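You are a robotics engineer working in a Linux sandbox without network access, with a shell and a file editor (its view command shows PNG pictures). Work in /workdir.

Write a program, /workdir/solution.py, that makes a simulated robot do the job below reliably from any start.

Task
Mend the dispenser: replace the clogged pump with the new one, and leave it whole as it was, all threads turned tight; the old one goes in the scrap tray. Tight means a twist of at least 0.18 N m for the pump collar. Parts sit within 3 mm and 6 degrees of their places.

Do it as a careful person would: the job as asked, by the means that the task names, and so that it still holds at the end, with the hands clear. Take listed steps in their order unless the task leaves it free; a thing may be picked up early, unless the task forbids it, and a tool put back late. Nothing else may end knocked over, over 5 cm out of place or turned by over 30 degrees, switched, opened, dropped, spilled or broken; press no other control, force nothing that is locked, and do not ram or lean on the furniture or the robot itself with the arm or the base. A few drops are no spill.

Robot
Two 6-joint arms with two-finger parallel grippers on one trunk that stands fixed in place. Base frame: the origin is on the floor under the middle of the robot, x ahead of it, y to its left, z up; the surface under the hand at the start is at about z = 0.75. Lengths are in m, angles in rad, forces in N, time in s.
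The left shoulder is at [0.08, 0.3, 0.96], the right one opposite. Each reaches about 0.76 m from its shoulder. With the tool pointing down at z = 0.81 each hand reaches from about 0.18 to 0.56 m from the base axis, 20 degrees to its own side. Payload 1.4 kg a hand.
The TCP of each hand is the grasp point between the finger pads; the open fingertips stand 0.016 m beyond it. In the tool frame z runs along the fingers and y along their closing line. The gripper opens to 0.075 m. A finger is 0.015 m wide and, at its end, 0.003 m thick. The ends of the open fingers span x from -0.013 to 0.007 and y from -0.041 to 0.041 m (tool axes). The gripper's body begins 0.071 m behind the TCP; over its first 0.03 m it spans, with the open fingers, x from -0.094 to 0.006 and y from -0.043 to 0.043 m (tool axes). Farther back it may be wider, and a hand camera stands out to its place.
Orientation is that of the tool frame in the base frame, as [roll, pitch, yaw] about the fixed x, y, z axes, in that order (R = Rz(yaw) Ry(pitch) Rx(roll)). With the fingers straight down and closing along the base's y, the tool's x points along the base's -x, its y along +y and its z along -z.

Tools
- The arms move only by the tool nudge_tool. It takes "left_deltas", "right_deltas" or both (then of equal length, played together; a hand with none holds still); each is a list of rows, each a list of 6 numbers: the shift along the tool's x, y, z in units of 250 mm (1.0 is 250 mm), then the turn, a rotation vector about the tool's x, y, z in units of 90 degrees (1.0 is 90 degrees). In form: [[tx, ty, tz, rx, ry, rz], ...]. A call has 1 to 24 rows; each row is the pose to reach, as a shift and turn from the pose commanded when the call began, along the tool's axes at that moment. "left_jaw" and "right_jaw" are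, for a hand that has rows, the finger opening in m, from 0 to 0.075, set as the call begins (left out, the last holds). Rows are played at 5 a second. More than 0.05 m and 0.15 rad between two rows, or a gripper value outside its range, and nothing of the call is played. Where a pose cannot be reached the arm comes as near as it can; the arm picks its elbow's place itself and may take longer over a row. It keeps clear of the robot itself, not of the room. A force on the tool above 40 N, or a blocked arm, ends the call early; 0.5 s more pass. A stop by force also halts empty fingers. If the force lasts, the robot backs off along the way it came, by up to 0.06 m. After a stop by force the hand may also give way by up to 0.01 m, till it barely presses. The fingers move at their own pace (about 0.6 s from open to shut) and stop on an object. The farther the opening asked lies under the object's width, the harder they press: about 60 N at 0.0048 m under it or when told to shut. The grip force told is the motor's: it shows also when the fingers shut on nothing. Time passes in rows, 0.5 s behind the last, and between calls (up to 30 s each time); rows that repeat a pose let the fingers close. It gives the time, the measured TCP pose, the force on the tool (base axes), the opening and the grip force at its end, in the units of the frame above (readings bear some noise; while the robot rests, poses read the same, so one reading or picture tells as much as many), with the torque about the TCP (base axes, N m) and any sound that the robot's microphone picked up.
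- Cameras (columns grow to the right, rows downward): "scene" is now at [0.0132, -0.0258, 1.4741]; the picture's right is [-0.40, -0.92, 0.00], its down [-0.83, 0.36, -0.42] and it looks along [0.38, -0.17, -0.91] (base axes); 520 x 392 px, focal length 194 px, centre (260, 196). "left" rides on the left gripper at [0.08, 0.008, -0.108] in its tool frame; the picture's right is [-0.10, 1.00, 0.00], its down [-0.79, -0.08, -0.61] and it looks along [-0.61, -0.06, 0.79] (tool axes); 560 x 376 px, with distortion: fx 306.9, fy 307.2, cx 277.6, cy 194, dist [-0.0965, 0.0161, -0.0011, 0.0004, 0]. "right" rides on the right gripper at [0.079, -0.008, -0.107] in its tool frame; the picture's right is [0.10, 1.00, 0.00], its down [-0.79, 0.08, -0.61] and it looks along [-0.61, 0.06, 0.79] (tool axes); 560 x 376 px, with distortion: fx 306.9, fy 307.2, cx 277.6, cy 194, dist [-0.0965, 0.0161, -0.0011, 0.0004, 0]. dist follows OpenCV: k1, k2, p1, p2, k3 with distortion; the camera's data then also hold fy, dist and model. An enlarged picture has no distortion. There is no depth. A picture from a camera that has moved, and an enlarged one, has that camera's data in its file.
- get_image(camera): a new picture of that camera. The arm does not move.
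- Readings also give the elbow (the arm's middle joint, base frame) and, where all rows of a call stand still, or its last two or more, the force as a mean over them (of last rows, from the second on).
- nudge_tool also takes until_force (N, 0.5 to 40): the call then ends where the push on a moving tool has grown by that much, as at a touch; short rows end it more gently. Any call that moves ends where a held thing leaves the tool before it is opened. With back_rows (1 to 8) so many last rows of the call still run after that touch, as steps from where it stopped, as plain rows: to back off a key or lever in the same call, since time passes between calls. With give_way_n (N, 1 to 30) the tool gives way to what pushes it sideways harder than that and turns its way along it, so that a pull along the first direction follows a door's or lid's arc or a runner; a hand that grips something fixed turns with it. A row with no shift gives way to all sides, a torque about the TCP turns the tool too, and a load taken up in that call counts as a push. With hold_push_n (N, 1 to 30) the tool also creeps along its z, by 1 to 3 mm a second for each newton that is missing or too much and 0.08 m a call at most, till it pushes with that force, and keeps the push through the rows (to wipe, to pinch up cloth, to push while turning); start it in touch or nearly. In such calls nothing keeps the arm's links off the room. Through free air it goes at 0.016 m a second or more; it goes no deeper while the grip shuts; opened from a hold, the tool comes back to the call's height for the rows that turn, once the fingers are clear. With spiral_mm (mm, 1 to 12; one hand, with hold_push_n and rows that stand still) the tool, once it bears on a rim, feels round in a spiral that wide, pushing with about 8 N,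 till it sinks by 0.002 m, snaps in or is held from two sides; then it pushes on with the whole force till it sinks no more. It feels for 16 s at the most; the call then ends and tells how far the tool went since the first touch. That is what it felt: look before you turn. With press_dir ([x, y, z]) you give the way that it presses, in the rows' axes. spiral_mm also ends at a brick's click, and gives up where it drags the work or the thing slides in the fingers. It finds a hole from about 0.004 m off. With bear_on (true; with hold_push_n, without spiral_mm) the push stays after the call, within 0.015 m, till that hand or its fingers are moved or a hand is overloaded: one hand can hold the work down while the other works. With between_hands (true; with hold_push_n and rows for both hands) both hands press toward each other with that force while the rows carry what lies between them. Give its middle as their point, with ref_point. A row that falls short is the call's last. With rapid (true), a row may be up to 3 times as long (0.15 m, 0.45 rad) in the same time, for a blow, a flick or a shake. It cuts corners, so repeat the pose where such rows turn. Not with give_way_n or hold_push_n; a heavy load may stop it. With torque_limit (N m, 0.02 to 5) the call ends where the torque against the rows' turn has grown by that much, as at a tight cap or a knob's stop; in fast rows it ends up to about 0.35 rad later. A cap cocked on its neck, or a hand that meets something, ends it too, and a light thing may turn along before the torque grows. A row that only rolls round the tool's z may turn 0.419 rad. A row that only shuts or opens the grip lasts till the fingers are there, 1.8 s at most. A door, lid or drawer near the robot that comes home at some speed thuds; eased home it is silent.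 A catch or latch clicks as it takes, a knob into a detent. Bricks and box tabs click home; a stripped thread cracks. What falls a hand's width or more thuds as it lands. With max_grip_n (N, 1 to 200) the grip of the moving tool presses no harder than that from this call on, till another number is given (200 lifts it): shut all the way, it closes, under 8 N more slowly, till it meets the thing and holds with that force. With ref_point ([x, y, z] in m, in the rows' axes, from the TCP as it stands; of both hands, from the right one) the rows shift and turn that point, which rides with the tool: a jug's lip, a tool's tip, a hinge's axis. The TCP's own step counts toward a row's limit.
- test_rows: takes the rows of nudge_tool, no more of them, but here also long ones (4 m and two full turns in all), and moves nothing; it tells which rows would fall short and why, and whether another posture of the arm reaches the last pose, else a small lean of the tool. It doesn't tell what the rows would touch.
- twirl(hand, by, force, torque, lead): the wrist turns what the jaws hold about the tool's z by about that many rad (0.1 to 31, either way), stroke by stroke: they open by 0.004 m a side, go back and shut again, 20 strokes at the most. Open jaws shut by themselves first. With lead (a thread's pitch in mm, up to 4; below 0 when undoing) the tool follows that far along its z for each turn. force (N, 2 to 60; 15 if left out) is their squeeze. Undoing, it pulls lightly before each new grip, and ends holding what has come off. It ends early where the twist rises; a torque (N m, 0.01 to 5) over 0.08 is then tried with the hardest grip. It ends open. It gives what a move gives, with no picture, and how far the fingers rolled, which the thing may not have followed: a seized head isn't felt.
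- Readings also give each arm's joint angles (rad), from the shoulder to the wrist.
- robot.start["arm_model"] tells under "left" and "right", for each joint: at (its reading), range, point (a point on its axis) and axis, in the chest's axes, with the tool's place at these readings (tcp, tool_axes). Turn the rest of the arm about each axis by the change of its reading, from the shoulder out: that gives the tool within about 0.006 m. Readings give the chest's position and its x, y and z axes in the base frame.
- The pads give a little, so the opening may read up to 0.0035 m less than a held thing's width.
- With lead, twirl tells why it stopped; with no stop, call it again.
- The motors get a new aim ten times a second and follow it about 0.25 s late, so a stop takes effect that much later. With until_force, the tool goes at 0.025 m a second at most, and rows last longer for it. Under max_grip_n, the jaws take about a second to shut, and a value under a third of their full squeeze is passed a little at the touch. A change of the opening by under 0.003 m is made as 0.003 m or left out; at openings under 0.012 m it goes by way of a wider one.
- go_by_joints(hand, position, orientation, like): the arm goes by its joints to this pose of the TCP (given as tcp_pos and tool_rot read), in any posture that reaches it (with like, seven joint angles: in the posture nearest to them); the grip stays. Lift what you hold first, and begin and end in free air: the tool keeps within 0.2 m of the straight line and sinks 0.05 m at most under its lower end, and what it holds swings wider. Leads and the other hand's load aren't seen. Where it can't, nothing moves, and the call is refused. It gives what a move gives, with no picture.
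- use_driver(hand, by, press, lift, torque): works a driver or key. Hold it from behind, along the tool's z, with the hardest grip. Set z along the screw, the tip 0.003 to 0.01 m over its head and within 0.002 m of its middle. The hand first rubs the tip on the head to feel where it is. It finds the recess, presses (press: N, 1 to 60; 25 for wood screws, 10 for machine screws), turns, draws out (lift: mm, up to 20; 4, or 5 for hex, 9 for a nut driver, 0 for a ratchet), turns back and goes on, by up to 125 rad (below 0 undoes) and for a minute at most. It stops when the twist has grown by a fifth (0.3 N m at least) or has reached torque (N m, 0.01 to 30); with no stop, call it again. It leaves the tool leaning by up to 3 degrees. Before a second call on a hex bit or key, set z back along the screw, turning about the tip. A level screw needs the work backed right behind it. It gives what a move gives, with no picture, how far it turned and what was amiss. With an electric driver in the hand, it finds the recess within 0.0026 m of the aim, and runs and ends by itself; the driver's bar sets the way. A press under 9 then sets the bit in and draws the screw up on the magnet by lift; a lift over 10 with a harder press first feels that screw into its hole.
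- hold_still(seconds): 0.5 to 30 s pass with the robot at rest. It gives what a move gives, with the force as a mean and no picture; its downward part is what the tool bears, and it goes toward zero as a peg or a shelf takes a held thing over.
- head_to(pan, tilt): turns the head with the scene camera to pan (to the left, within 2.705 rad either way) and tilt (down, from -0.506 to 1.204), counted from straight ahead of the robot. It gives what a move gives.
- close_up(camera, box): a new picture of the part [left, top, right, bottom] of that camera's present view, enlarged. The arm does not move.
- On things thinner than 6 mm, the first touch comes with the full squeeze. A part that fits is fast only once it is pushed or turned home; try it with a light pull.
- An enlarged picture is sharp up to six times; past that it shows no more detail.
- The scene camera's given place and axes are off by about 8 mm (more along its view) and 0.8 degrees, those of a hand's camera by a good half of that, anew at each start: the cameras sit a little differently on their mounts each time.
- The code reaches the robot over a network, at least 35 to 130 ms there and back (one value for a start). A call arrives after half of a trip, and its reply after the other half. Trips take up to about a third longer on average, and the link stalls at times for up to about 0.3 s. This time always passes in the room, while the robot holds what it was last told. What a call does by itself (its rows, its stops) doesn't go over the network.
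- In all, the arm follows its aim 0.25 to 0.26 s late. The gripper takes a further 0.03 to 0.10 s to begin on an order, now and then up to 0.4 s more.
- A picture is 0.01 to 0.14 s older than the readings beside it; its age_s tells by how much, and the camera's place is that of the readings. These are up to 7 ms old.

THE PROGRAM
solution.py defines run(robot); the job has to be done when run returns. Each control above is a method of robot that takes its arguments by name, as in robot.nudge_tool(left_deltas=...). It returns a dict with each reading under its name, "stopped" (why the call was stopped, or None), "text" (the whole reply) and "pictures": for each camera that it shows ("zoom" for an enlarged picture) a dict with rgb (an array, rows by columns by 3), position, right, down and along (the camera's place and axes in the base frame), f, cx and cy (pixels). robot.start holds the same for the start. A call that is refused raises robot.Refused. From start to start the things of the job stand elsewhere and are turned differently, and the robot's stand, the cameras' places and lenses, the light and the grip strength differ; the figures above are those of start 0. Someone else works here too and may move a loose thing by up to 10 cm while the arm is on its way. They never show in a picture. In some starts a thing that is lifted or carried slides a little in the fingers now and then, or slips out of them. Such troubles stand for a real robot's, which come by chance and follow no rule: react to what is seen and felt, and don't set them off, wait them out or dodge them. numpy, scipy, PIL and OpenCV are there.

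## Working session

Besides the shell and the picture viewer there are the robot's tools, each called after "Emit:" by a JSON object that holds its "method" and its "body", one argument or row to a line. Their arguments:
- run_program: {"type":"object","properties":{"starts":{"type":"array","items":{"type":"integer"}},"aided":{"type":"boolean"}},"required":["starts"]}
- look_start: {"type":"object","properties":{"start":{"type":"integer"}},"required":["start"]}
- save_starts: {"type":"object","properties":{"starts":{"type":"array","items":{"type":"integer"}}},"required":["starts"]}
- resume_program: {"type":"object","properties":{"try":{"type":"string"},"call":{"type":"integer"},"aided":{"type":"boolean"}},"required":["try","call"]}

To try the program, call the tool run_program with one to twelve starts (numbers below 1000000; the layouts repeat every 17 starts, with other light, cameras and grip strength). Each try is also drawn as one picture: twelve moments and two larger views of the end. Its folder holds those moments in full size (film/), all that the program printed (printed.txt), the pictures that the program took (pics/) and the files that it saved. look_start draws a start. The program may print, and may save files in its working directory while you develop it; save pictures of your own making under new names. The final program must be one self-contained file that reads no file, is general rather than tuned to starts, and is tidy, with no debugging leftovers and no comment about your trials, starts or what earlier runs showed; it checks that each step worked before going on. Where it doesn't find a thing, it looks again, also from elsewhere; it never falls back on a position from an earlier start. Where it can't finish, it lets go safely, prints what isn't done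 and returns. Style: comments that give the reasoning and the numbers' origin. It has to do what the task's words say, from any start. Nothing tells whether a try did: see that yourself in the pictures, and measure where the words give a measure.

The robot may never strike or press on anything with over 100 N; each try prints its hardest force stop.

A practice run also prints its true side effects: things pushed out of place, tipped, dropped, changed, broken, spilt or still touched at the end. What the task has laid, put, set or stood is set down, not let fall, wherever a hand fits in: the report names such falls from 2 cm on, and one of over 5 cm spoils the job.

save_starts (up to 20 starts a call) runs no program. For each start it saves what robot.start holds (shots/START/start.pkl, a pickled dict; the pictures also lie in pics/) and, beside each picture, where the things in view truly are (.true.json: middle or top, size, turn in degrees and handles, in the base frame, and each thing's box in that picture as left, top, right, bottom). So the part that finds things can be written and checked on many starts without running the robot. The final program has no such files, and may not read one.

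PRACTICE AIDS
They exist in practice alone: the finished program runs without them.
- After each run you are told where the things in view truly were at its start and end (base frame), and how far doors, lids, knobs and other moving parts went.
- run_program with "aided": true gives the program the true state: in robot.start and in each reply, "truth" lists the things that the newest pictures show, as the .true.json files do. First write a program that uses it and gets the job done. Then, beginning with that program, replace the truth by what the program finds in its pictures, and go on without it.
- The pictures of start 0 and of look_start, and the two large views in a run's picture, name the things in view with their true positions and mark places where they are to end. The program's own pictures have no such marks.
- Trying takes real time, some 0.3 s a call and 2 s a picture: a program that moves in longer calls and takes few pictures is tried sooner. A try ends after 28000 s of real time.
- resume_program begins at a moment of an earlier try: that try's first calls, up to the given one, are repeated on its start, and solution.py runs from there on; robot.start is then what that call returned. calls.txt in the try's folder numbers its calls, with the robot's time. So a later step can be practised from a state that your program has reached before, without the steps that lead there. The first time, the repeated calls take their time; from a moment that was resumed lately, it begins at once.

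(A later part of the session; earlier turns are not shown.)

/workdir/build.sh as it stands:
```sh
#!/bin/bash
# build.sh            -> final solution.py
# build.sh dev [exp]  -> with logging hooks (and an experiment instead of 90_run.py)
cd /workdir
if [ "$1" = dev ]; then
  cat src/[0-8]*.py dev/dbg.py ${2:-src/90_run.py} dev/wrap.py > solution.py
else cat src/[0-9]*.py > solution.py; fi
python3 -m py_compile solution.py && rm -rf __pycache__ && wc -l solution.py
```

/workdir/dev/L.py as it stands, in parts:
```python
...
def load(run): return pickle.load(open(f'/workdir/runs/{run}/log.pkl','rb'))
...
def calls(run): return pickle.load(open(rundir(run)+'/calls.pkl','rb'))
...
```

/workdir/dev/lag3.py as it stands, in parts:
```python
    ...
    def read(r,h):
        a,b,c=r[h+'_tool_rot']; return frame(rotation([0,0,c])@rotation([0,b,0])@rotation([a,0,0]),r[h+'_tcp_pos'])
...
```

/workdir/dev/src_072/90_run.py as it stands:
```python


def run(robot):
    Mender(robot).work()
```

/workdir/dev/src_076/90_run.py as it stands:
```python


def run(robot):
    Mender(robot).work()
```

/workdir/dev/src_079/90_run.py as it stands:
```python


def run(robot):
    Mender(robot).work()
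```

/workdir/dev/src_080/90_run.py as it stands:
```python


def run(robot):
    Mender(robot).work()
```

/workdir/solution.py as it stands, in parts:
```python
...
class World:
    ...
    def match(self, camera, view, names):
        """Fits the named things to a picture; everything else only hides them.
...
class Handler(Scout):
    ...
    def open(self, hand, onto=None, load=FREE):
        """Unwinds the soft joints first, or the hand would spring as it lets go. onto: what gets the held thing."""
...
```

Emit:
{"method": "run_program", "body": {
  "starts": [191,192,193,194,195,196,197,198,199,200,207,224]
}}

```text
start 191: the program ran to its end; ended at 1086 s after 810 calls; force stops 0; side effects: none; picture: runs/080_start191/film.png
truly, at the start (base frame, m): hand wash dispenser middle [0.5, 0.136, 0.81], turned -47.0 degrees; pump head middle [0.496, 0.133, 0.904], turned -47.0 degrees; pump collar middle [0.5, 0.136, 0.867], turned -47.0 degrees; dust cover middle [0.5, 0.136, 0.884], turned -47.0 degrees; clogged pump middle [0.5, 0.136, 0.839], turned -47.0 degrees; disp scrap top [0.452, -0.176, 0.754], turned -101.0 degrees; green spares tray middle [0.508, 0.401, 0.793], turned -125.0 degrees; scrap tray middle [0.452, -0.176, 0.759], turned -101.0 degrees; leaflet middle [0.724, 0.231, 0.883], turned -88.0 degrees; crumpled wet wipe middle [0.694, -0.176, 0.762], its own corners [[0.628, -0.137, 0.778], [0.66, -0.213, 0.753], [0.73, -0.23, 0.77], [0.719, -0.133, 0.753]], 54% lying open; fresh wet wipe middle [0.74, -0.291, 0.76], its own corners [[0.664, -0.272, 0.76], [0.665, -0.31, 0.76], [0.815, -0.31, 0.76], [0.814, -0.272, 0.76]], 65% lying open; pack of wet wipes middle [0.74, -0.292, 0.759]; plastic basket middle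 [0.773, -0.243, 0.788], turned -90.0 degrees; dish cloth middle [0.643, -0.592, 0.751], its own corners [[0.548, -0.493, 0.751], [0.543, -0.681, 0.751], [0.731, -0.688, 0.751], [0.737, -0.5, 0.751]], 100% lying open
truly, at the end (base frame, m): hand wash dispenser middle [0.506, 0.136, 0.81], turned -48.0 degrees; new pump middle [0.505, 0.135, 0.839], turned 114.0 degrees; pump head middle [0.502, 0.132, 0.904], turned -47.0 degrees; pump collar middle [0.506, 0.136, 0.867], turned -32.0 degrees; dust cover middle [0.506, 0.136, 0.884], turned -96.0 degrees; clogged pump middle [0.449, -0.181, 0.764], turned 15.0 degrees; disp scrap top [0.452, -0.176, 0.754], turned -101.0 degrees; green spares tray middle [0.507, 0.401, 0.793], turned -125.0 degrees; scrap tray middle [0.452, -0.176, 0.759], turned -101.0 degrees
truly, parts that move: foot talc flip lid turns from 0 (shut) to 150 (open) degrees: -0 at the start, -0 to -0 on the way, -0 at the end
the dispenser is mended

start 192: the program ran to its end; ended at 1102 s after 795 calls; force stops 0; side effects: none; picture: runs/080_start192/film.png
truly, at the start (base frame, m): hand wash dispenser middle [0.435, 0.193, 0.81], turned -123.0 degrees; new pump middle [0.483, 0.355, 0.826], turned -76.0 degrees; pump head middle [0.432, 0.195, 0.904], turned -123.0 degrees; pump collar middle [0.435, 0.193, 0.867], turned -123.0 degrees; dust cover middle [0.435, 0.193, 0.884], turned -123.0 degrees; clogged pump middle [0.435, 0.193, 0.839], turned -123.0 degrees; disp scrap top [0.457, -0.265, 0.754], turned -91.0 degrees; green spares tray middle [0.483, 0.354, 0.793], turned -76.0 degrees; scrap tray middle [0.457, -0.265, 0.759], turned -91.0 degrees; crumpled wet wipe middle [0.644, -0.226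, 0.762], its own corners [[0.578, -0.187, 0.778], [0.61, -0.263, 0.753], [0.68, -0.28, 0.77], [0.669, -0.183, 0.753]], 54% lying open; fresh wet wipe middle [0.69, -0.341, 0.76], its own corners [[0.614, -0.322, 0.76], [0.615, -0.36, 0.76], [0.765, -0.36, 0.76], [0.764, -0.322, 0.76]], 65% lying open; pack of wet wipes middle [0.69, -0.342, 0.759]; leaflet middle [0.693, 0.123, 0.883], turned -87.0 degrees; plastic basket middle [0.723, -0.293, 0.788], turned -90.0 degrees; folded wet wipe middle [0.758, -0.22, 0.755], its own corners [[0.725, -0.182, 0.753], [0.724, -0.182, 0.753], [0.725, -0.183, 0.754], [0.726, -0.182, 0.754]], 27% lying open; dish cloth middle [0.593, -0.642, 0.751], its own corners [[0.498, -0.543, 0.751], [0.493, -0.731, 0.751], [0.681, -0.738, 0.751], [0.687, -0.55, 0.751]], 100% lying open
truly, at the end (base frame, m): hand wash dispenser middle [0.433, 0.185, 0.81], turned -125.0 degrees; new pump middle [0.434, 0.185, 0.839], turned -71.0 degrees; pump head middle [0.43, 0.187, 0.904], turned -122.0 degrees; pump collar middle [0.433, 0.185, 0.867], turned 134.0 degrees; dust cover middle [0.433, 0.185, 0.884], turned -157.0 degrees; clogged pump middle [0.472, -0.268, 0.764], turned -13.0 degrees; disp scrap top [0.457, -0.265, 0.754], turned -91.0 degrees; green spares tray middle [0.482, 0.354, 0.793], turned -76.0 degrees; scrap tray middle [0.457, -0.265, 0.759], turned -91.0 degrees
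the collar is not where it was; looking again
the dispenser is mended

start 193: the program ran to its end; ended at 1037 s after 755 calls; force stops 0; side effects: none; picture: runs/080_start193/film.png
truly, at the start (base frame, m): hand wash dispenser middle [0.408, 0.053, 0.81], turned -99.0 degrees; new pump middle [0.451, 0.292, 0.826], turned -67.0 degrees; pump head middle [0.404, 0.054, 0.904], turned -99.0 degrees; pump collar middle [0.408, 0.053, 0.867], turned -99.0 degrees; dust cover middle [0.408, 0.053, 0.884], turned -99.0 degrees; disp scrap top [0.37, -0.369, 0.754], turned -59.0 degrees; green spares tray middle [0.451, 0.292, 0.793], turned -67.0 degrees; scrap tray middle [0.37, -0.369, 0.759], turned -59.0 degrees; crumpled wet wipe middle [0.644, -0.276, 0.762], its own corners [[0.578, -0.237, 0.778], [0.61, -0.313, 0.753], [0.68, -0.33, 0.77], [0.669, -0.233, 0.753]], 54% lying open; pack of wet wipes middle [0.69, -0.392, 0.759]; leaflet middle [0.678, 0.12, 0.883], turned -93.0 degrees; plastic basket middle [0.723, -0.343, 0.788], turned -90.0 degrees; folded wet wipe middle [0.758, -0.27, 0.755], its own corners [[0.725, -0.232, 0.753], [0.724, -0.232, 0.753], [0.725, -0.233, 0.754], [0.726, -0.232, 0.754]], 27% lying open
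truly, at the end (base frame, m): hand wash dispenser middle [0.413, 0.051, 0.81], turned -99.0 degrees; new pump middle [0.414, 0.051, 0.839], turned -130.0 degrees; pump head middle [0.41, 0.052, 0.904], turned -97.0 degrees; pump collar middle [0.413, 0.051, 0.867], turned -104.0 degrees; dust cover middle [0.413, 0.051, 0.884], turned -136.0 degrees; clogged pump middle [0.373, -0.366, 0.764], turned -156.0 degrees; disp scrap top [0.37, -0.369, 0.754], turned -59.0 degrees; scrap tray middle [0.37, -0.369, 0.759], turned -59.0 degrees; green spares tray middle [0.45, 0.292, 0.793], turned -67.0 degrees
the dispenser is mended

start 194: the program ran to its end; ended at 1072 s after 823 calls; force stops 0; side effects: none; picture: runs/080_start194/film.png
truly, at the start (base frame, m): hand wash dispenser middle [0.3, 0.167, 0.81], turned -66.0 degrees; new pump middle [0.397, 0.393, 0.826], turned -59.0 degrees; pump head middle [0.296, 0.165, 0.904], turned -66.0 degrees; pump collar middle [0.3, 0.167, 0.867], turned -66.0 degrees; dust cover middle [0.3, 0.167, 0.884], turned -66.0 degrees; disp scrap top [0.347, -0.179, 0.754], turned -85.0 degrees; green spares tray middle [0.397, 0.393, 0.793], turned -59.0 degrees; scrap tray middle [0.347, -0.179, 0.759], turned -85.0 degrees; leaflet middle [0.648, 0.222, 0.883], turned -92.0 degrees; crumpled wet wipe middle [0.594, -0.176, 0.762], its own corners [[0.528, -0.137, 0.778], [0.56, -0.213, 0.753], [0.63, -0.23, 0.77], [0.619, -0.133, 0.753]], 54% lying open; fresh wet wipe middle [0.64, -0.291, 0.76], its own corners [[0.564, -0.272, 0.76], [0.565, -0.31, 0.76], [0.715, -0.31, 0.76], [0.714, -0.272, 0.76]], 65% lying open; pack of wet wipes middle [0.64, -0.292, 0.759]; plastic basket middle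 [0.673, -0.243, 0.788], turned -90.0 degrees; dish cloth middle [0.543, -0.592, 0.751], its own corners [[0.448, -0.493, 0.751], [0.443, -0.681, 0.751], [0.631, -0.688, 0.751], [0.637, -0.5, 0.751]], 100% lying open; folded wet wipe middle [0.708, -0.17, 0.755], its own corners [[0.675, -0.132, 0.753], [0.674, -0.132, 0.753], [0.675, -0.133, 0.754], [0.676, -0.132, 0.754]], 27% lying open; elbow rub bottle middle [0.801, 0.171, 0.815], turned -94.0 degrees
truly, at the end (base frame, m): hand wash dispenser middle [0.298, 0.17, 0.81], turned -66.0 degrees; new pump middle [0.298, 0.171, 0.839], turned -22.0 degrees; pump head middle [0.295, 0.169, 0.904], turned -67.0 degrees; pump collar middle [0.298, 0.17, 0.867], turned -57.0 degrees; dust cover middle [0.298, 0.17, 0.884], turned -100.0 degrees; clogged pump middle [0.342, -0.181, 0.764], turned -169.0 degrees; disp scrap top [0.347, -0.179, 0.754], turned -85.0 degrees; green spares tray middle [0.396, 0.393, 0.793], turned -59.0 degrees; scrap tray middle [0.347, -0.179, 0.759], turned -85.0 degrees; dish cloth middle [0.543, -0.592, 0.751], its own corners [[0.448, -0.493, 0.751], [0.443, -0.681, 0.751], [0.631, -0.688, 0.751], [0.637, -0.5, 0.751]], 100% lying open
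truly, parts that move: spray bottle trigger turns from 0 (shut) to 20 (open) degrees: -0 at the start, -0 to -0 on the way, -0 at the end
the dispenser is mended

start 195: the program ran to its end; ended at 1146 s after 840 calls; force stops 0; side effects: none; picture: runs/080_start195/film.png
truly, at the start (base frame, m): hand wash dispenser middle [0.341, -0.074, 0.81], turned -81.0 degrees; new pump middle [0.409, 0.167, 0.826], turned -57.0 degrees; pump head middle [0.337, -0.074, 0.904], turned -81.0 degrees; pump collar middle [0.341, -0.074, 0.867], turned -81.0 degrees; dust cover middle [0.341, -0.074, 0.884], turned -81.0 degrees; disp scrap top [0.332, -0.357, 0.754], turned -88.0 degrees; scrap tray middle [0.332, -0.357, 0.759], turned -88.0 degrees; green spares tray middle [0.409, 0.167, 0.793], turned -57.0 degrees; crumpled wet wipe middle [0.594, -0.326, 0.762], its own corners [[0.528, -0.287, 0.778], [0.56, -0.363, 0.753], [0.63, -0.38, 0.77], [0.619, -0.283, 0.753]], 54% lying open; pack of wet wipes middle [0.64, -0.442, 0.759]; plastic basket middle [0.673, -0.393, 0.788], turned -90.0 degrees; leaflet middle [0.643, 0.093, 0.883], turned -84.0 degrees; folded wet wipe middle [0.708, -0.32, 0.755], its own corners [[0.675, -0.282, 0.753], [0.674, -0.282, 0.753], [0.675, -0.283, 0.754], [0.676, -0.282, 0.754]], 27% lying open
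truly, at the end (base frame, m): hand wash dispenser middle [0.352, -0.077, 0.81], turned -81.0 degrees; new pump middle [0.351, -0.076, 0.839], turned -151.0 degrees; pump head middle [0.347, -0.077, 0.904], turned -80.0 degrees; pump collar middle [0.352, -0.077, 0.867], turned -19.0 degrees; dust cover middle [0.352, -0.077, 0.884], turned -123.0 degrees; clogged pump middle [0.331, -0.357, 0.764], turned -179.0 degrees; disp scrap top [0.332, -0.357, 0.754], turned -88.0 degrees; scrap tray middle [0.332, -0.357, 0.759], turned -88.0 degrees; green spares tray middle [0.408, 0.168, 0.793], turned -57.0 degrees; crumpled wet wipe middle [0.594, -0.326, 0.762], its own corners [[0.528, -0.287, 0.778], [0.56, -0.363, 0.753], [0.63, -0.38, 0.77], [0.619, -0.283, 0.753]], 54% lying open; fresh wet wipe middle [0.64, -0.441, 0.76], its own corners [[0.564, -0.422, 0.76], [0.565, -0.46, 0.76], [0.715, -0.46, 0.76], [0.714, -0.422, 0.76]], 65% lying open; pack of wet wipes middle [0.64, -0.442, 0.759]
truly, parts that move: spray bottle trigger turns from 0 (shut) to 20 (open) degrees: -0 at the start, -0 to -0 on the way, -0 at the end
the collar is not where it was; looking again
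the dispenser is mended

start 196: the program ran to its end; ended at 1013 s after 759 calls; force stops 0; side effects: none; picture: runs/080_start196/film.png
truly, at the start (base frame, m): hand wash dispenser middle [0.505, 0.114, 0.81], turned -49.0 degrees; new pump middle [0.553, 0.345, 0.826], turned -94.0 degrees; pump head middle [0.502, 0.112, 0.904], turned -49.0 degrees; pump collar middle [0.505, 0.114, 0.867], turned -49.0 degrees; dust cover middle [0.505, 0.114, 0.884], turned -49.0 degrees; clogged pump middle [0.505, 0.114, 0.839], turned -49.0 degrees; disp scrap top [0.493, -0.332, 0.754], turned -81.0 degrees; scrap tray middle [0.493, -0.332, 0.759], turned -81.0 degrees; green spares tray middle [0.553, 0.345, 0.793], turned -94.0 degrees; leaflet middle [0.762, 0.21, 0.883], turned -89.0 degrees; crumpled wet wipe middle [0.744, -0.226, 0.762], its own corners [[0.678, -0.187, 0.778], [0.71, -0.263, 0.753], [0.78, -0.28, 0.77], [0.769, -0.183, 0.753]], 54% lying open; fresh wet wipe middle [0.79, -0.341, 0.76], its own corners [[0.714, -0.322, 0.76], [0.715, -0.36, 0.76], [0.865, -0.36, 0.76], [0.864, -0.322, 0.76]], 65% lying open; pack of wet wipes middle [0.79, -0.342, 0.759]; plastic basket middle [0.823, -0.293, 0.788], turned -90.0 degrees
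truly, at the end (base frame, m): hand wash dispenser middle [0.505, 0.109, 0.81], turned -50.0 degrees; new pump middle [0.505, 0.108, 0.839], turned 178.0 degrees; pump head middle [0.501, 0.105, 0.904], turned -50.0 degrees; pump collar middle [0.505, 0.109, 0.867], turned -51.0 degrees; dust cover middle [0.505, 0.109, 0.884], turned -74.0 degrees; clogged pump middle [0.497, -0.336, 0.764], turned -7.0 degrees; disp scrap top [0.493, -0.332, 0.754], turned -81.0 degrees; scrap tray middle [0.493, -0.332, 0.759], turned -81.0 degrees; green spares tray middle [0.553, 0.345, 0.793], turned -94.0 degrees
the dispenser is mended

start 197: the program ran to its end; ended at 1014 s after 779 calls; force stops 0; side effects: none; picture: runs/080_start197/film.png
truly, at the start (base frame, m): hand wash dispenser middle [0.462, 0.227, 0.81], turned -67.0 degrees; new pump middle [0.579, 0.306, 0.826], turned -84.0 degrees; pump head middle [0.458, 0.225, 0.904], turned -67.0 degrees; pump collar middle [0.462, 0.227, 0.867], turned -67.0 degrees; dust cover middle [0.462, 0.227, 0.884], turned -67.0 degrees; clogged pump middle [0.462, 0.227, 0.839], turned -67.0 degrees; disp scrap top [0.465, -0.294, 0.754], turned -64.0 degrees; scrap tray middle [0.465, -0.294, 0.759], turned -64.0 degrees; green spares tray middle [0.579, 0.306, 0.793], turned -84.0 degrees; crumpled wet wipe middle [0.694, -0.176, 0.762], its own corners [[0.628, -0.137, 0.778], [0.66, -0.213, 0.753], [0.73, -0.23, 0.77], [0.719, -0.133, 0.753]], 54% lying open; fresh wet wipe middle [0.74, -0.291, 0.76], its own corners [[0.664, -0.272, 0.76], [0.665, -0.31, 0.76], [0.815, -0.31, 0.76], [0.814, -0.272, 0.76]], 65% lying open; pack of wet wipes middle [0.74, -0.292, 0.759]; plastic basket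 middle [0.773, -0.243, 0.788], turned -90.0 degrees; dish cloth middle [0.643, -0.592, 0.751], its own corners [[0.548, -0.493, 0.751], [0.543, -0.681, 0.751], [0.731, -0.688, 0.751], [0.737, -0.5, 0.751]], 100% lying open; folded wet wipe middle [0.808, -0.17, 0.755], its own corners [[0.775, -0.132, 0.753], [0.774, -0.132, 0.753], [0.775, -0.133, 0.754], [0.776, -0.132, 0.754]], 27% lying open
truly, at the end (base frame, m): hand wash dispenser middle [0.465, 0.229, 0.81], turned -67.0 degrees; new pump middle [0.465, 0.229, 0.839], turned 179.0 degrees; pump head middle [0.461, 0.227, 0.904], turned -65.0 degrees; pump collar middle [0.465, 0.229, 0.867], turned -57.0 degrees; dust cover middle [0.465, 0.229, 0.884], turned -84.0 degrees; clogged pump middle [0.465, -0.297, 0.764], turned -8.0 degrees; disp scrap top [0.465, -0.294, 0.754], turned -64.0 degrees; scrap tray middle [0.465, -0.294, 0.759], turned -64.0 degrees; green spares tray middle [0.578, 0.306, 0.793], turned -84.0 degrees
the dispenser is mended

start 198: the program ran to its end; ended at 1091 s after 794 calls; force stops 0; side effects: none; picture: runs/080_start198/film.png
truly, at the start (base frame, m): hand wash dispenser middle [0.531, 0.244, 0.81], turned -48.0 degrees; pump head middle [0.528, 0.241, 0.904], turned -48.0 degrees; pump collar middle [0.531, 0.244, 0.867], turned -48.0 degrees; dust cover middle [0.531, 0.244, 0.884], turned -48.0 degrees; clogged pump middle [0.531, 0.244, 0.839], turned -48.0 degrees; disp scrap top [0.415, -0.298, 0.754], turned -118.0 degrees; scrap tray middle [0.415, -0.298, 0.759], turned -118.0 degrees; green spares tray middle [0.5, 0.4, 0.793], turned -96.0 degrees; crumpled wet wipe middle [0.644, -0.176, 0.762], its own corners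 [[0.578, -0.137, 0.778], [0.61, -0.213, 0.753], [0.68, -0.23, 0.77], [0.669, -0.133, 0.753]], 54% lying open; fresh wet wipe middle [0.69, -0.291, 0.76], its own corners [[0.614, -0.272, 0.76], [0.615, -0.31, 0.76], [0.765, -0.31, 0.76], [0.764, -0.272, 0.76]], 65% lying open; pack of wet wipes middle [0.69, -0.292, 0.759]; leaflet middle [0.701, 0.131, 0.883], turned -93.0 degrees; plastic basket middle [0.723, -0.243, 0.788], turned -90.0 degrees; dish cloth middle [0.593, -0.592, 0.751], its own corners [[0.498, -0.493, 0.751], [0.493, -0.681, 0.751], [0.681, -0.688, 0.751], [0.687, -0.5, 0.751]], 100% lying open; folded wet wipe middle [0.758, -0.17, 0.755], its own corners [[0.725, -0.132, 0.753], [0.724, -0.132, 0.753], [0.725, -0.133, 0.754], [0.726, -0.132, 0.754]], 27% lying open
truly, at the end (base frame, m): hand wash dispenser middle [0.541, 0.24, 0.81], turned -50.0 degrees; new pump middle [0.542, 0.24, 0.839], turned -122.0 degrees; pump head middle [0.539, 0.237, 0.904], turned -50.0 degrees; pump collar middle [0.541, 0.24, 0.867], turned -34.0 degrees; dust cover middle [0.541, 0.24, 0.884], turned -81.0 degrees; clogged pump middle [0.41, -0.3, 0.764], turned -33.0 degrees; disp scrap top [0.414, -0.299, 0.754], turned -118.0 degrees; scrap tray middle [0.414, -0.299, 0.759], turned -118.0 degrees; green spares tray middle [0.499, 0.401, 0.793], turned -96.0 degrees; dish cloth middle [0.593, -0.592, 0.751], its own corners [[0.498, -0.493, 0.751], [0.493, -0.681, 0.751], [0.681, -0.688, 0.751], [0.687, -0.5, 0.751]], 100% lying open
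the dispenser is mended

start 199: the program ran to its end; ended at 1222 s after 886 calls; force stops 0; side effects: none; picture: runs/080_start199/film.png
truly, at the start (base frame, m): hand wash dispenser middle [0.417, -0.098, 0.81], turned -54.0 degrees; new pump middle [0.393, 0.188, 0.826], turned -77.0 degrees; pump head middle [0.413, -0.101, 0.904], turned -54.0 degrees; pump collar middle [0.417, -0.098, 0.867], turned -54.0 degrees; dust cover middle [0.417, -0.098, 0.884], turned -54.0 degrees; disp scrap top [0.377, -0.457, 0.754], turned -99.0 degrees; green spares tray middle [0.393, 0.188, 0.793], turned -77.0 degrees; scrap tray middle [0.377, -0.457, 0.759], turned -99.0 degrees; crumpled wet wipe middle [0.594, -0.326, 0.762], its own corners [[0.528, -0.287, 0.778], [0.56, -0.363, 0.753], [0.63, -0.38, 0.77], [0.619, -0.283, 0.753]], 54% lying open; pack of wet wipes middle [0.64, -0.442, 0.759]; plastic basket middle [0.673, -0.393, 0.788], turned -90.0 degrees; folded wet wipe middle [0.708, -0.32, 0.755], its own corners [[0.675, -0.282, 0.753], [0.674, -0.282, 0.753], [0.675, -0.283, 0.754], [0.676, -0.282, 0.754]], 27% lying open; leaflet middle [0.646, 0.023, 0.883], turned -90.0 degrees
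truly, at the end (base frame, m): hand wash dispenser middle [0.424, -0.106, 0.81], turned -54.0 degrees; new pump middle [0.424, -0.107, 0.839], turned -90.0 degrees; pump head middle [0.421, -0.109, 0.904], turned -52.0 degrees; pump collar middle [0.424, -0.106, 0.867], turned -44.0 degrees; dust cover middle [0.424, -0.106, 0.884], turned -85.0 degrees; clogged pump middle [0.393, -0.454, 0.764], turned 71.0 degrees; disp scrap top [0.377, -0.457, 0.754], turned -99.0 degrees; scrap tray middle [0.377, -0.457, 0.759], turned -99.0 degrees; green spares tray middle [0.393, 0.189, 0.793], turned -77.0 degrees; crumpled wet wipe middle [0.594, -0.326, 0.762], its own corners [[0.528, -0.287, 0.778], [0.56, -0.363, 0.753], [0.63, -0.38, 0.77], [0.619, -0.283, 0.753]], 54% lying open
truly, parts that move: spray bottle trigger turns from 0 (shut) to 20 (open) degrees: -0 at the start, -0 to -0 on the way, -0 at the end
the dispenser is mended

start 200: the program ran to its end; ended at 1104 s after 787 calls; force stops 0; side effects: none; picture: runs/080_start200/film.png
truly, at the start (base frame, m): hand wash dispenser middle [0.489, 0.082, 0.81], turned -160.0 degrees; new pump middle [0.491, 0.288, 0.826], turned -67.0 degrees; pump head middle [0.488, 0.086, 0.904], turned -160.0 degrees; pump collar middle [0.489, 0.082, 0.867], turned -160.0 degrees; dust cover middle [0.489, 0.082, 0.884], turned -160.0 degrees; clogged pump middle [0.489, 0.082, 0.839], turned -160.0 degrees; disp scrap top [0.371, -0.328, 0.754], turned -84.0 degrees; scrap tray middle [0.371, -0.328, 0.759], turned -84.0 degrees; green spares tray middle [0.491, 0.288, 0.793], turned -67.0 degrees; crumpled wet wipe middle [0.644, -0.276, 0.762], its own corners [[0.578, -0.237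, 0.778], [0.61, -0.313, 0.753], [0.68, -0.33, 0.77], [0.669, -0.233, 0.753]], 54% lying open; fresh wet wipe middle [0.69, -0.391, 0.76], its own corners [[0.614, -0.372, 0.76], [0.615, -0.41, 0.76], [0.765, -0.41, 0.76], [0.764, -0.372, 0.76]], 65% lying open; pack of wet wipes middle [0.69, -0.392, 0.759]; plastic basket middle [0.723, -0.343, 0.788], turned -90.0 degrees; folded wet wipe middle [0.758, -0.27, 0.755], its own corners [[0.725, -0.232, 0.753], [0.724, -0.232, 0.753], [0.725, -0.233, 0.754], [0.726, -0.232, 0.754]], 27% lying open; leaflet middle [0.709, 0.031, 0.883], turned -91.0 degrees
truly, at the end (base frame, m): hand wash dispenser middle [0.486, 0.079, 0.81], turned -161.0 degrees; new pump middle [0.486, 0.08, 0.839], turned -98.0 degrees; pump head middle [0.485, 0.084, 0.904], turned -159.0 degrees; pump collar middle [0.486, 0.079, 0.867], turned -121.0 degrees; dust cover middle [0.486, 0.079, 0.884], turned 172.0 degrees; clogged pump middle [0.367, -0.327, 0.764], turned 110.0 degrees; disp scrap top [0.371, -0.328, 0.754], turned -84.0 degrees; scrap tray middle [0.371, -0.328, 0.759], turned -84.0 degrees; green spares tray middle [0.49, 0.288, 0.793], turned -67.0 degrees
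the dispenser is mended

start 207: the program ran to its end; ended at 1096 s after 809 calls; force stops 0; side effects: none; picture: runs/080_start207/film.png
truly, at the start (base frame, m): hand wash dispenser middle [0.434, -0.132, 0.81], turned -73.0 degrees; new pump middle [0.547, 0.206, 0.826], turned -64.0 degrees; pump head middle [0.43, -0.133, 0.904], turned -73.0 degrees; pump collar middle [0.434, -0.132, 0.867], turned -73.0 degrees; dust cover middle [0.434, -0.132, 0.884], turned -73.0 degrees; clogged pump middle [0.434, -0.132, 0.839], turned -73.0 degrees; disp scrap top [0.478, -0.396, 0.754], turned -74.0 degrees; scrap tray middle [0.478, -0.396, 0.759], turned -74.0 degrees; green spares tray middle [0.547, 0.206, 0.793], turned -64.0 degrees; crumpled wet wipe middle [0.694, -0.326, 0.762], its own corners [[0.628, -0.287, 0.778], [0.66, -0.363, 0.753], [0.73, -0.38, 0.77], [0.719, -0.283, 0.753]], 54% lying open; pack of wet wipes middle [0.74, -0.442, 0.759]; plastic basket middle [0.773, -0.393, 0.788], turned -90.0 degrees; folded wet wipe middle [0.808, -0.32, 0.755], its own corners [[0.775, -0.282, 0.753], [0.774, -0.282, 0.753], [0.775, -0.283, 0.754], [0.776, -0.282, 0.754]], 27% lying open; leaflet middle [0.754, 0.03, 0.883], turned -93.0 degrees
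truly, at the end (base frame, m): hand wash dispenser middle [0.438, -0.136, 0.81], turned -76.0 degrees; new pump middle [0.438, -0.136, 0.839], turned -154.0 degrees; pump head middle [0.434, -0.137, 0.904], turned -72.0 degrees; pump collar middle [0.438, -0.136, 0.867], turned -172.0 degrees; dust cover middle [0.438, -0.136, 0.884], turned -101.0 degrees; clogged pump middle [0.481, -0.4, 0.764], turned -2.0 degrees; disp scrap top [0.478, -0.397, 0.754], turned -74.0 degrees; scrap tray middle [0.478, -0.397, 0.759], turned -74.0 degrees; green spares tray middle [0.547, 0.206, 0.793], turned -64.0 degrees
the dispenser is mended

start 224: the program ran to its end; ended at 1173 s after 829 calls; force stops 0; side effects: none; picture: runs/080_start224/film.png
truly, at the start (base frame, m): hand wash dispenser middle [0.434, -0.132, 0.81], turned -73.0 degrees; new pump middle [0.547, 0.206, 0.826], turned -64.0 degrees; pump head middle [0.43, -0.133, 0.904], turned -73.0 degrees; pump collar middle [0.434, -0.132, 0.867], turned -73.0 degrees; dust cover middle [0.434, -0.132, 0.884], turned -73.0 degrees; clogged pump middle [0.434, -0.132, 0.839], turned -73.0 degrees; disp scrap top [0.478, -0.396, 0.754], turned -74.0 degrees; scrap tray middle [0.478, -0.396, 0.759], turned -74.0 degrees; green spares tray middle [0.547, 0.206, 0.793], turned -64.0 degrees; crumpled wet wipe middle [0.694, -0.326, 0.762], its own corners [[0.628, -0.287, 0.778], [0.66, -0.363, 0.753], [0.73, -0.38, 0.77], [0.719, -0.283, 0.753]], 54% lying open; pack of wet wipes middle [0.74, -0.442, 0.759]; plastic basket middle [0.773, -0.393, 0.788], turned -90.0 degrees; folded wet wipe middle [0.808, -0.32, 0.755], its own corners [[0.775, -0.282, 0.753], [0.774, -0.282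, 0.753], [0.775, -0.283, 0.754], [0.776, -0.282, 0.754]], 27% lying open; leaflet middle [0.754, 0.03, 0.883], turned -93.0 degrees
truly, at the end (base frame, m): hand wash dispenser middle [0.44, -0.136, 0.81], turned -75.0 degrees; new pump middle [0.439, -0.137, 0.839], turned -154.0 degrees; pump head middle [0.435, -0.138, 0.904], turned -72.0 degrees; pump collar middle [0.44, -0.136, 0.867], turned -152.0 degrees; dust cover middle [0.44, -0.136, 0.884], turned -90.0 degrees; clogged pump middle [0.473, -0.398, 0.764], turned -17.0 degrees; disp scrap top [0.476, -0.396, 0.754], turned -74.0 degrees; scrap tray middle [0.476, -0.396, 0.759], turned -74.0 degrees; green spares tray middle [0.547, 0.206, 0.793], turned -64.0 degrees
the dispenser is mended
```

```bash
cd /workdir; cat /tmp/mcC.txt | grep -v "^seed\| s$" | sort | uniq -c; ./build.sh dev
```

```text
     17 the dispenser is mended
2552 solution.py
```

Emit:
{"method": "run_program", "body": {
  "starts": [207,224,192],
  "aided": true
}}

```text
start 207: the program ran to its end; ended at 1069 s after 797 calls; force stops 0; side effects: none; picture: runs/081_start207/film.png
truly, at the start (base frame, m): hand wash dispenser middle [0.434, -0.132, 0.81], turned -73.0 degrees; new pump middle [0.547, 0.206, 0.826], turned -64.0 degrees; pump head middle [0.43, -0.133, 0.904], turned -73.0 degrees; pump collar middle [0.434, -0.132, 0.867], turned -73.0 degrees; dust cover middle [0.434, -0.132, 0.884], turned -73.0 degrees; clogged pump middle [0.434, -0.132, 0.839], turned -73.0 degrees; disp scrap top [0.478, -0.396, 0.754], turned -74.0 degrees; scrap tray middle [0.478, -0.396, 0.759], turned -74.0 degrees; green spares tray middle [0.547, 0.206, 0.793], turned -64.0 degrees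; crumpled wet wipe middle [0.694, -0.326, 0.762], its own corners [[0.628, -0.287, 0.778], [0.66, -0.363, 0.753], [0.73, -0.38, 0.77], [0.719, -0.283, 0.753]], 54% lying open; pack of wet wipes middle [0.74, -0.442, 0.759]; plastic basket middle [0.773, -0.393, 0.788], turned -90.0 degrees; folded wet wipe middle [0.808, -0.32, 0.755], its own corners [[0.775, -0.282, 0.753], [0.774, -0.282, 0.753], [0.775, -0.283, 0.754], [0.776, -0.282, 0.754]], 27% lying open; leaflet middle [0.754, 0.03, 0.883], turned -93.0 degrees
truly, at the end (base frame, m): hand wash dispenser middle [0.44, -0.138, 0.81], turned -75.0 degrees; new pump middle [0.44, -0.139, 0.839], turned -156.0 degrees; pump head middle [0.436, -0.14, 0.904], turned -73.0 degrees; pump collar middle [0.44, -0.138, 0.867], turned -105.0 degrees; dust cover middle [0.44, -0.138, 0.884], turned -101.0 degrees; clogged pump middle [0.479, -0.399, 0.764], turned -1.0 degrees; disp scrap top [0.478, -0.397, 0.754], turned -74.0 degrees; scrap tray middle [0.478, -0.397, 0.759], turned -74.0 degrees; green spares tray middle [0.547, 0.206, 0.793], turned -64.0 degrees
the dispenser is mended

start 224: the program ran to its end; ended at 1275 s after 923 calls; force stops 0; side effects: none; picture: runs/081_start224/film.png
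truly, at the start (base frame, m): hand wash dispenser middle [0.434, -0.132, 0.81], turned -73.0 degrees; new pump middle [0.547, 0.206, 0.826], turned -64.0 degrees; pump head middle [0.43, -0.133, 0.904], turned -73.0 degrees; pump collar middle [0.434, -0.132, 0.867], turned -73.0 degrees; dust cover middle [0.434, -0.132, 0.884], turned -73.0 degrees; clogged pump middle [0.434, -0.132, 0.839], turned -73.0 degrees; disp scrap top [0.478, -0.396, 0.754], turned -74.0 degrees; scrap tray middle [0.478, -0.396, 0.759], turned -74.0 degrees; green spares tray middle [0.547, 0.206, 0.793], turned -64.0 degrees; crumpled wet wipe middle [0.694, -0.326, 0.762], its own corners [[0.628, -0.287, 0.778], [0.66, -0.363, 0.753], [0.73, -0.38, 0.77], [0.719, -0.283, 0.753]], 54% lying open; pack of wet wipes middle [0.74, -0.442, 0.759]; plastic basket middle [0.773, -0.393, 0.788], turned -90.0 degrees; folded wet wipe middle [0.808, -0.32, 0.755], its own corners [[0.775, -0.282, 0.753], [0.774, -0.282, 0.753], [0.775, -0.283, 0.754], [0.776, -0.282, 0.754]], 27% lying open; leaflet middle [0.754, 0.03, 0.883], turned -93.0 degrees
truly, at the end (base frame, m): hand wash dispenser middle [0.436, -0.137, 0.81], turned -74.0 degrees; new pump middle [0.436, -0.138, 0.839], turned -152.0 degrees; pump head middle [0.432, -0.139, 0.904], turned -73.0 degrees; pump collar middle [0.436, -0.137, 0.867], turned -153.0 degrees; dust cover middle [0.436, -0.137, 0.884], turned -80.0 degrees; clogged pump middle [0.479, -0.399, 0.764], turned -18.0 degrees; disp scrap top [0.478, -0.397, 0.754], turned -74.0 degrees; scrap tray middle [0.478, -0.397, 0.759], turned -74.0 degrees; green spares tray middle [0.547, 0.206, 0.793], turned -64.0 degrees
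the nozzle does not point as it did; looking again
the dispenser is mended

start 192: the program ran to its end; ended at 1044 s after 761 calls; force stops 0; side effects: none; picture: runs/081_start192/film.png
truly, at the start (base frame, m): hand wash dispenser middle [0.435, 0.193, 0.81], turned -123.0 degrees; new pump middle [0.483, 0.355, 0.826], turned -76.0 degrees; pump head middle [0.432, 0.195, 0.904], turned -123.0 degrees; pump collar middle [0.435, 0.193, 0.867], turned -123.0 degrees; dust cover middle [0.435, 0.193, 0.884], turned -123.0 degrees; clogged pump middle [0.435, 0.193, 0.839], turned -123.0 degrees; disp scrap top [0.457, -0.265, 0.754], turned -91.0 degrees; green spares tray middle [0.483, 0.354, 0.793], turned -76.0 degrees; scrap tray middle [0.457, -0.265, 0.759], turned -91.0 degrees; crumpled wet wipe middle [0.644, -0.226, 0.762], its own corners [[0.578, -0.187, 0.778], [0.61, -0.263, 0.753], [0.68, -0.28, 0.77], [0.669, -0.183, 0.753]], 54% lying open; fresh wet wipe middle [0.69, -0.341, 0.76], its own corners [[0.614, -0.322, 0.76], [0.615, -0.36, 0.76], [0.765, -0.36, 0.76], [0.764, -0.322, 0.76]], 65% lying open; pack of wet wipes middle [0.69, -0.342, 0.759]; leaflet middle [0.693, 0.123, 0.883], turned -87.0 degrees; plastic basket middle [0.723, -0.293, 0.788], turned -90.0 degrees; folded wet wipe middle [0.758, -0.22, 0.755], its own corners [[0.725, -0.182, 0.753], [0.724, -0.182, 0.753], [0.725, -0.183, 0.754], [0.726, -0.182, 0.754]], 27% lying open; dish cloth middle [0.593, -0.642, 0.751], its own corners [[0.498, -0.543, 0.751], [0.493, -0.731, 0.751], [0.681, -0.738, 0.751], [0.687, -0.55, 0.751]], 100% lying open
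truly, at the end (base frame, m): hand wash dispenser middle [0.434, 0.188, 0.81], turned -125.0 degrees; new pump middle [0.435, 0.188, 0.839], turned -72.0 degrees; pump head middle [0.431, 0.191, 0.904], turned -123.0 degrees; pump collar middle [0.434, 0.188, 0.867], turned -109.0 degrees; dust cover middle [0.434, 0.188, 0.884], turned -148.0 degrees; clogged pump middle [0.452, -0.266, 0.764], turned -174.0 degrees; disp scrap top [0.457, -0.265, 0.754], turned -91.0 degrees; green spares tray middle [0.483, 0.354, 0.793], turned -76.0 degrees; scrap tray middle [0.457, -0.265, 0.759], turned -91.0 degrees
the dispenser is mended
```

```bash
cd /workdir; cp dev/final_080.py solution.py; cat > /tmp/trace.py <<'E'
import pickle,re,sys,glob
for d in sorted(glob.glob('runs/'+sys.argv[1]+'*')):
    C=pickle.load(open(d+'/calls.pkl','rb')); steps={}
    for l in open(d+'/log.txt'):
        m=re.match(r'>> (.*?)\s*@(\d+)',l)
        if m: steps.setdefault(int(m[2]),[]).append(m[1])
    print(d); last=None; out=[]; on=False
    for n,(name,kw,r) in enumerate(C,1):
        for s in steps.get(n-1,[]):
            if s=='put_on head': on=True
            if on and s.split()[0] in('put_on','aim_nozzle','find_nozzle','release','carry_bottle','set_down','withdraw'): out.append('[%s]'%s)
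        t={x['name']:x for x in r.get('truth') or []}
        if on and 'pump head' in t and 'hand wash dispenser' in t:
            o=(round(t['pump head']['yaw']-t['hand wash dispenser']['yaw']+180)%360-180)
            if o!=last: out.append('%d:%+d'%(n,o)); last=o
    print(' '.join(out))
E
python3 /tmp/trace.py 081; grep -A3 -h ">> find_nozzle\|= head\|= bottle" runs/081_start224/log.txt | grep "= head\|= bottle\|>>" | tail -42 | cut -c1-150; sed -n '/def find_nozzle/,/def take_off/p' src/85_mender.py; sed -n '/^def nozzle_turn/,/^def /p' src/*.py
```

```text
runs/081_start192
[put_on head] [find_nozzle] 589:+53 607:+0 610:-1 614:+1 615:+2 623:+1 625:+2 [aim_nozzle] [find_nozzle] [put_on cover] [release] [carry_bottle] [set_down left]
runs/081_start207
[put_on head] [find_nozzle] 601:+6 617:-13 640:-11 [aim_nozzle] [find_nozzle] 659:+2 [find_nozzle] [put_on cover] [release] [carry_bottle] [set_down left]
runs/081_start224
[put_on head] [find_nozzle] 605:-13 621:+1 [aim_nozzle] [find_nozzle] 657:+4 658:+7 [find_nozzle] 675:+4 [find_nozzle] 697:+1 [find_nozzle] [withdraw] [put_on head] [find_nozzle] 766:+0 768:+1 774:+0 776:+1 [aim_nozzle] [find_nozzle] [put_on cover] [release] [carry_bottle] [set_down left] 878:+0 879:+1 880:+0 882:+1 883:+0 885:+1 888:+0 891:+1 899:+0 900:+1 901:+0 902:+1 903:+0 904:+1 914:+0 916:+1
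>> take_off cover @19 t42
    = bottle est [371.6, 161.5, 750.0] yaw 35 tilt 0.0 TRUE(#77) [0.366, 0.159, 0.81] z [0.75, 0.871] yaw -56.0 tilt 0
    = bottle est [373.1, 159.8, 750.0] yaw 35 tilt 0.0 TRUE(#96) [0.366, 0.16, 0.81] z [0.75, 0.871] yaw -56.0 tilt 0
>> find_nozzle  @127 t190
    = head est [369.7, 161.1, 893.1] yaw -55 tilt 0.0 TRUE(#130) [0.362, 0.157, 0.904] z [0.893, 0.915] yaw -56.0 tilt 0
    = bottle est [369.6, 161.1, 750.0] yaw 36 tilt 0.0 TRUE(#130) [0.366, 0.159, 0.81] z [0.75, 0.871] yaw -56.0 tilt 0
    = head est [369.8, 162.5, 922.4] yaw -55 tilt 0.4 TRUE(#143) [0.363, 0.157, 0.933] z [0.922, 0.944] yaw -56.0 tilt 0
>> park left @143 t211
>> set_down left @143 t211
    = bottle est [367.3, 160.7, 750.0] yaw 37 tilt 0.0 TRUE(#339) [0.367, 0.158, 0.81] z [0.75, 0.871] yaw -56.0 tilt 0
>> fetch new pump @339 t553
>> find_nozzle  @604 t870
    = head est [460.6, 305.4, 750.3] yaw -70 tilt 0.0 TRUE(#607) [0.458, 0.297, 0.761] z [0.75, 0.772] yaw -69.0 tilt 0
    = bottle est [367.9, 161.3, 750.1] yaw 35 tilt 0.0 TRUE(#607) [0.368, 0.157, 0.81] z [0.75, 0.871] yaw -56.0 tilt 0
>> find_nozzle  @643 t922
    = head est [368.0, 161.9, 893.1] yaw -59 tilt 0.0 TRUE(#645) [0.364, 0.155, 0.904] z [0.893, 0.915] yaw -55.0 tilt 0
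    = bottle est [368.0, 161.9, 750.1] yaw 35 tilt 0.0 TRUE(#645) [0.368, 0.157, 0.81] z [0.75, 0.871] yaw -56.0 tilt 0
>> find_nozzle  @662 t942
    = head est [368.6, 161.4, 893.2] yaw -52 tilt 0.4 TRUE(#664) [0.365, 0.154, 0.904] z [0.893, 0.915] yaw -49.0 tilt 0
    = bottle est [367.8, 161.7, 750.1] yaw 35 tilt 0.0 TRUE(#664) [0.368, 0.157, 0.81] z [0.75, 0.871] yaw -56.0 tilt 0
>> find_nozzle  @679 t959
    = head est [368.7, 162.2, 893.4] yaw -51 tilt 0.3 TRUE(#687) [0.365, 0.155, 0.904] z [0.893, 0.915] yaw -52.0 tilt 0
    = bottle est [368.2, 162.3, 750.1] yaw 35 tilt 0.0 TRUE(#687) [0.368, 0.157, 0.81] z [0.75, 0.871] yaw -56.0 tilt 0
>> find_nozzle  @701 t988
    = head est [368.6, 162.4, 893.3] yaw -60 tilt 0.5 TRUE(#703) [0.364, 0.155, 0.904] z [0.893, 0.915] yaw -55.0 tilt 0
    = bottle est [368.3, 162.2, 750.1] yaw 35 tilt 0.0 TRUE(#703) [0.368, 0.157, 0.81] z [0.75, 0.871] yaw -56.0 tilt 0
>> withdraw  @703 t988
    = bottle est [366.3, 164.5, 750.0] yaw 35 tilt 0.0 TRUE(#721) [0.368, 0.157, 0.81] z [0.75, 0.871] yaw -56.0 tilt 0
>> put_on head @721 t1013
    = bottle est [366.9, 163.6, 750.0] yaw 35 tilt 0.0 TRUE(#740) [0.367, 0.157, 0.81] z [0.75, 0.871] yaw -56.0 tilt 0
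>> fetch head @740 t1044
>> find_nozzle  @740 t1044
    = head est [368.1, 163.3, 893.6] yaw -55 tilt 0.4 TRUE(#743) [0.364, 0.154, 0.904] z [0.893, 0.915] yaw -55.0 tilt 0
    = bottle est [367.9, 163.2, 750.0] yaw 35 tilt 0.0 TRUE(#743) [0.368, 0.157, 0.81] z [0.75, 0.871] yaw -56.0 tilt 0
>> find_nozzle  @788 t1097
    = head est [368.1, 162.4, 893.0] yaw -54 tilt 0.0 TRUE(#796) [0.364, 0.154, 0.904] z [0.893, 0.915] yaw -55.0 tilt 0
    = bottle est [368.1, 162.6, 750.0] yaw 35 tilt 0.0 TRUE(#796) [0.368, 0.157, 0.81] z [0.75, 0.871] yaw -56.0 tilt 0
>> sits_right head @796 t1107
    = head est [368.0, 162.5, 893.0] yaw -54 tilt 0.0 TRUE(#800) [0.364, 0.154, 0.904] z [0.893, 0.915] yaw -55.0 tilt 0
>> put_on cover @800 t1107
>> fetch cover @800 t1107
    = bottle est [439.9, -131.1, 750.0] yaw 17 tilt 0.0 TRUE(#922) [0.436, -0.137, 0.81] z [0.75, 0.871] yaw -74.0 tilt 0
    def find_nozzle(self, tried=None):
        """Looks at the head, from other sides if need be, till it is plain where its nozzle points. Returns the fit."""
        world = self.world
        for fit in self.close_looks("head", [] if tried is None else tried):
            turn = nozzle_turn(fit.view, inv(world.camera("left")) @ world.pose("head"))
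            if turn is not None:
                world.rehang("head", world.parent("head"), spin(turn))
                return fit
        raise Trouble("the head's nozzle is not to be seen")

    def take_off(self, name):
def nozzle_turn(view, T):
    """How far a head at T (camera axes) is to be turned to have its nozzle where the picture has it, or None.

    From some sides the nozzle is black on black, but its top has the very shade of the head's top next to it."""
    turns, across, along = np.arange(-180, 180, 2) * DEG, np.arange(-2, 3), np.arange(-18, -12)

    def colours(xs, ys, z):
        """For each turn, those at a patch of points (mm) of the head."""
        points = lattice(xs, ys, [z]).reshape(-1, 3) * MM
        return view.colours(view.pixels(np.array([apply(T @ spin(turn), points) for turn in turns])))

    def alike(xs, ys):
        ratios = np.log((colours(xs, ys, 20) + 8) / (own + 8))
        shade = ratios.mean(2)
        return np.exp(-(shade / 0.25) ** 2 - (norm(ratios - shade[..., None]) / 0.1) ** 2).mean(1)

    own = np.median(colours(across, [-8, -7, -6], 22), 1, keepdims=True)
    votes = alike(across, along) * (1 - (2 * alike([-4.5, 4.5], along) + alike(across, [-22])) / 3)
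    top, off = votes.max(), wrap(turns - turns[votes.argmax()])
    if top < max(0.35, 2 * votes[np.abs(off) > 30 * DEG].max()):
        return None
    return turns[votes.argmax()] + np.average(off, weights=np.maximum(votes - top / 2, 0))


def likely_places(view, eye, name):
```

```bash
cd /workdir && cmp solution.py dev/final_080.py && echo same && wc -l solution.py && python -c "import ast;ast.parse(open('solution.py').read());print('parses')" && grep -nE "open\(|truth|pickle|imwrite|np\.load|\.save\(" solution.py | head; ls; ls -d */ | head -30
```

```text
same
2438 solution.py
parses
1695:    def open(self, hand, onto=None, load=FREE):
1723:        self.open(hand)
1860:                    self.open(hand)
1877:            self.open(hand)
1993:            self.open("right")
2163:        self.open("right", "scrap")
2197:        self.open("left")
2353:        self.open("left", "bottle", 2 * UP)
2390:                self.open("left", "bottle")
2433:        self.open("left")
build.sh
dev
m.png
m2.png
mont.py
pics
runs
shots
solution.py
src
start0
dev/
pics/
runs/
shots/
src/
start0/
```

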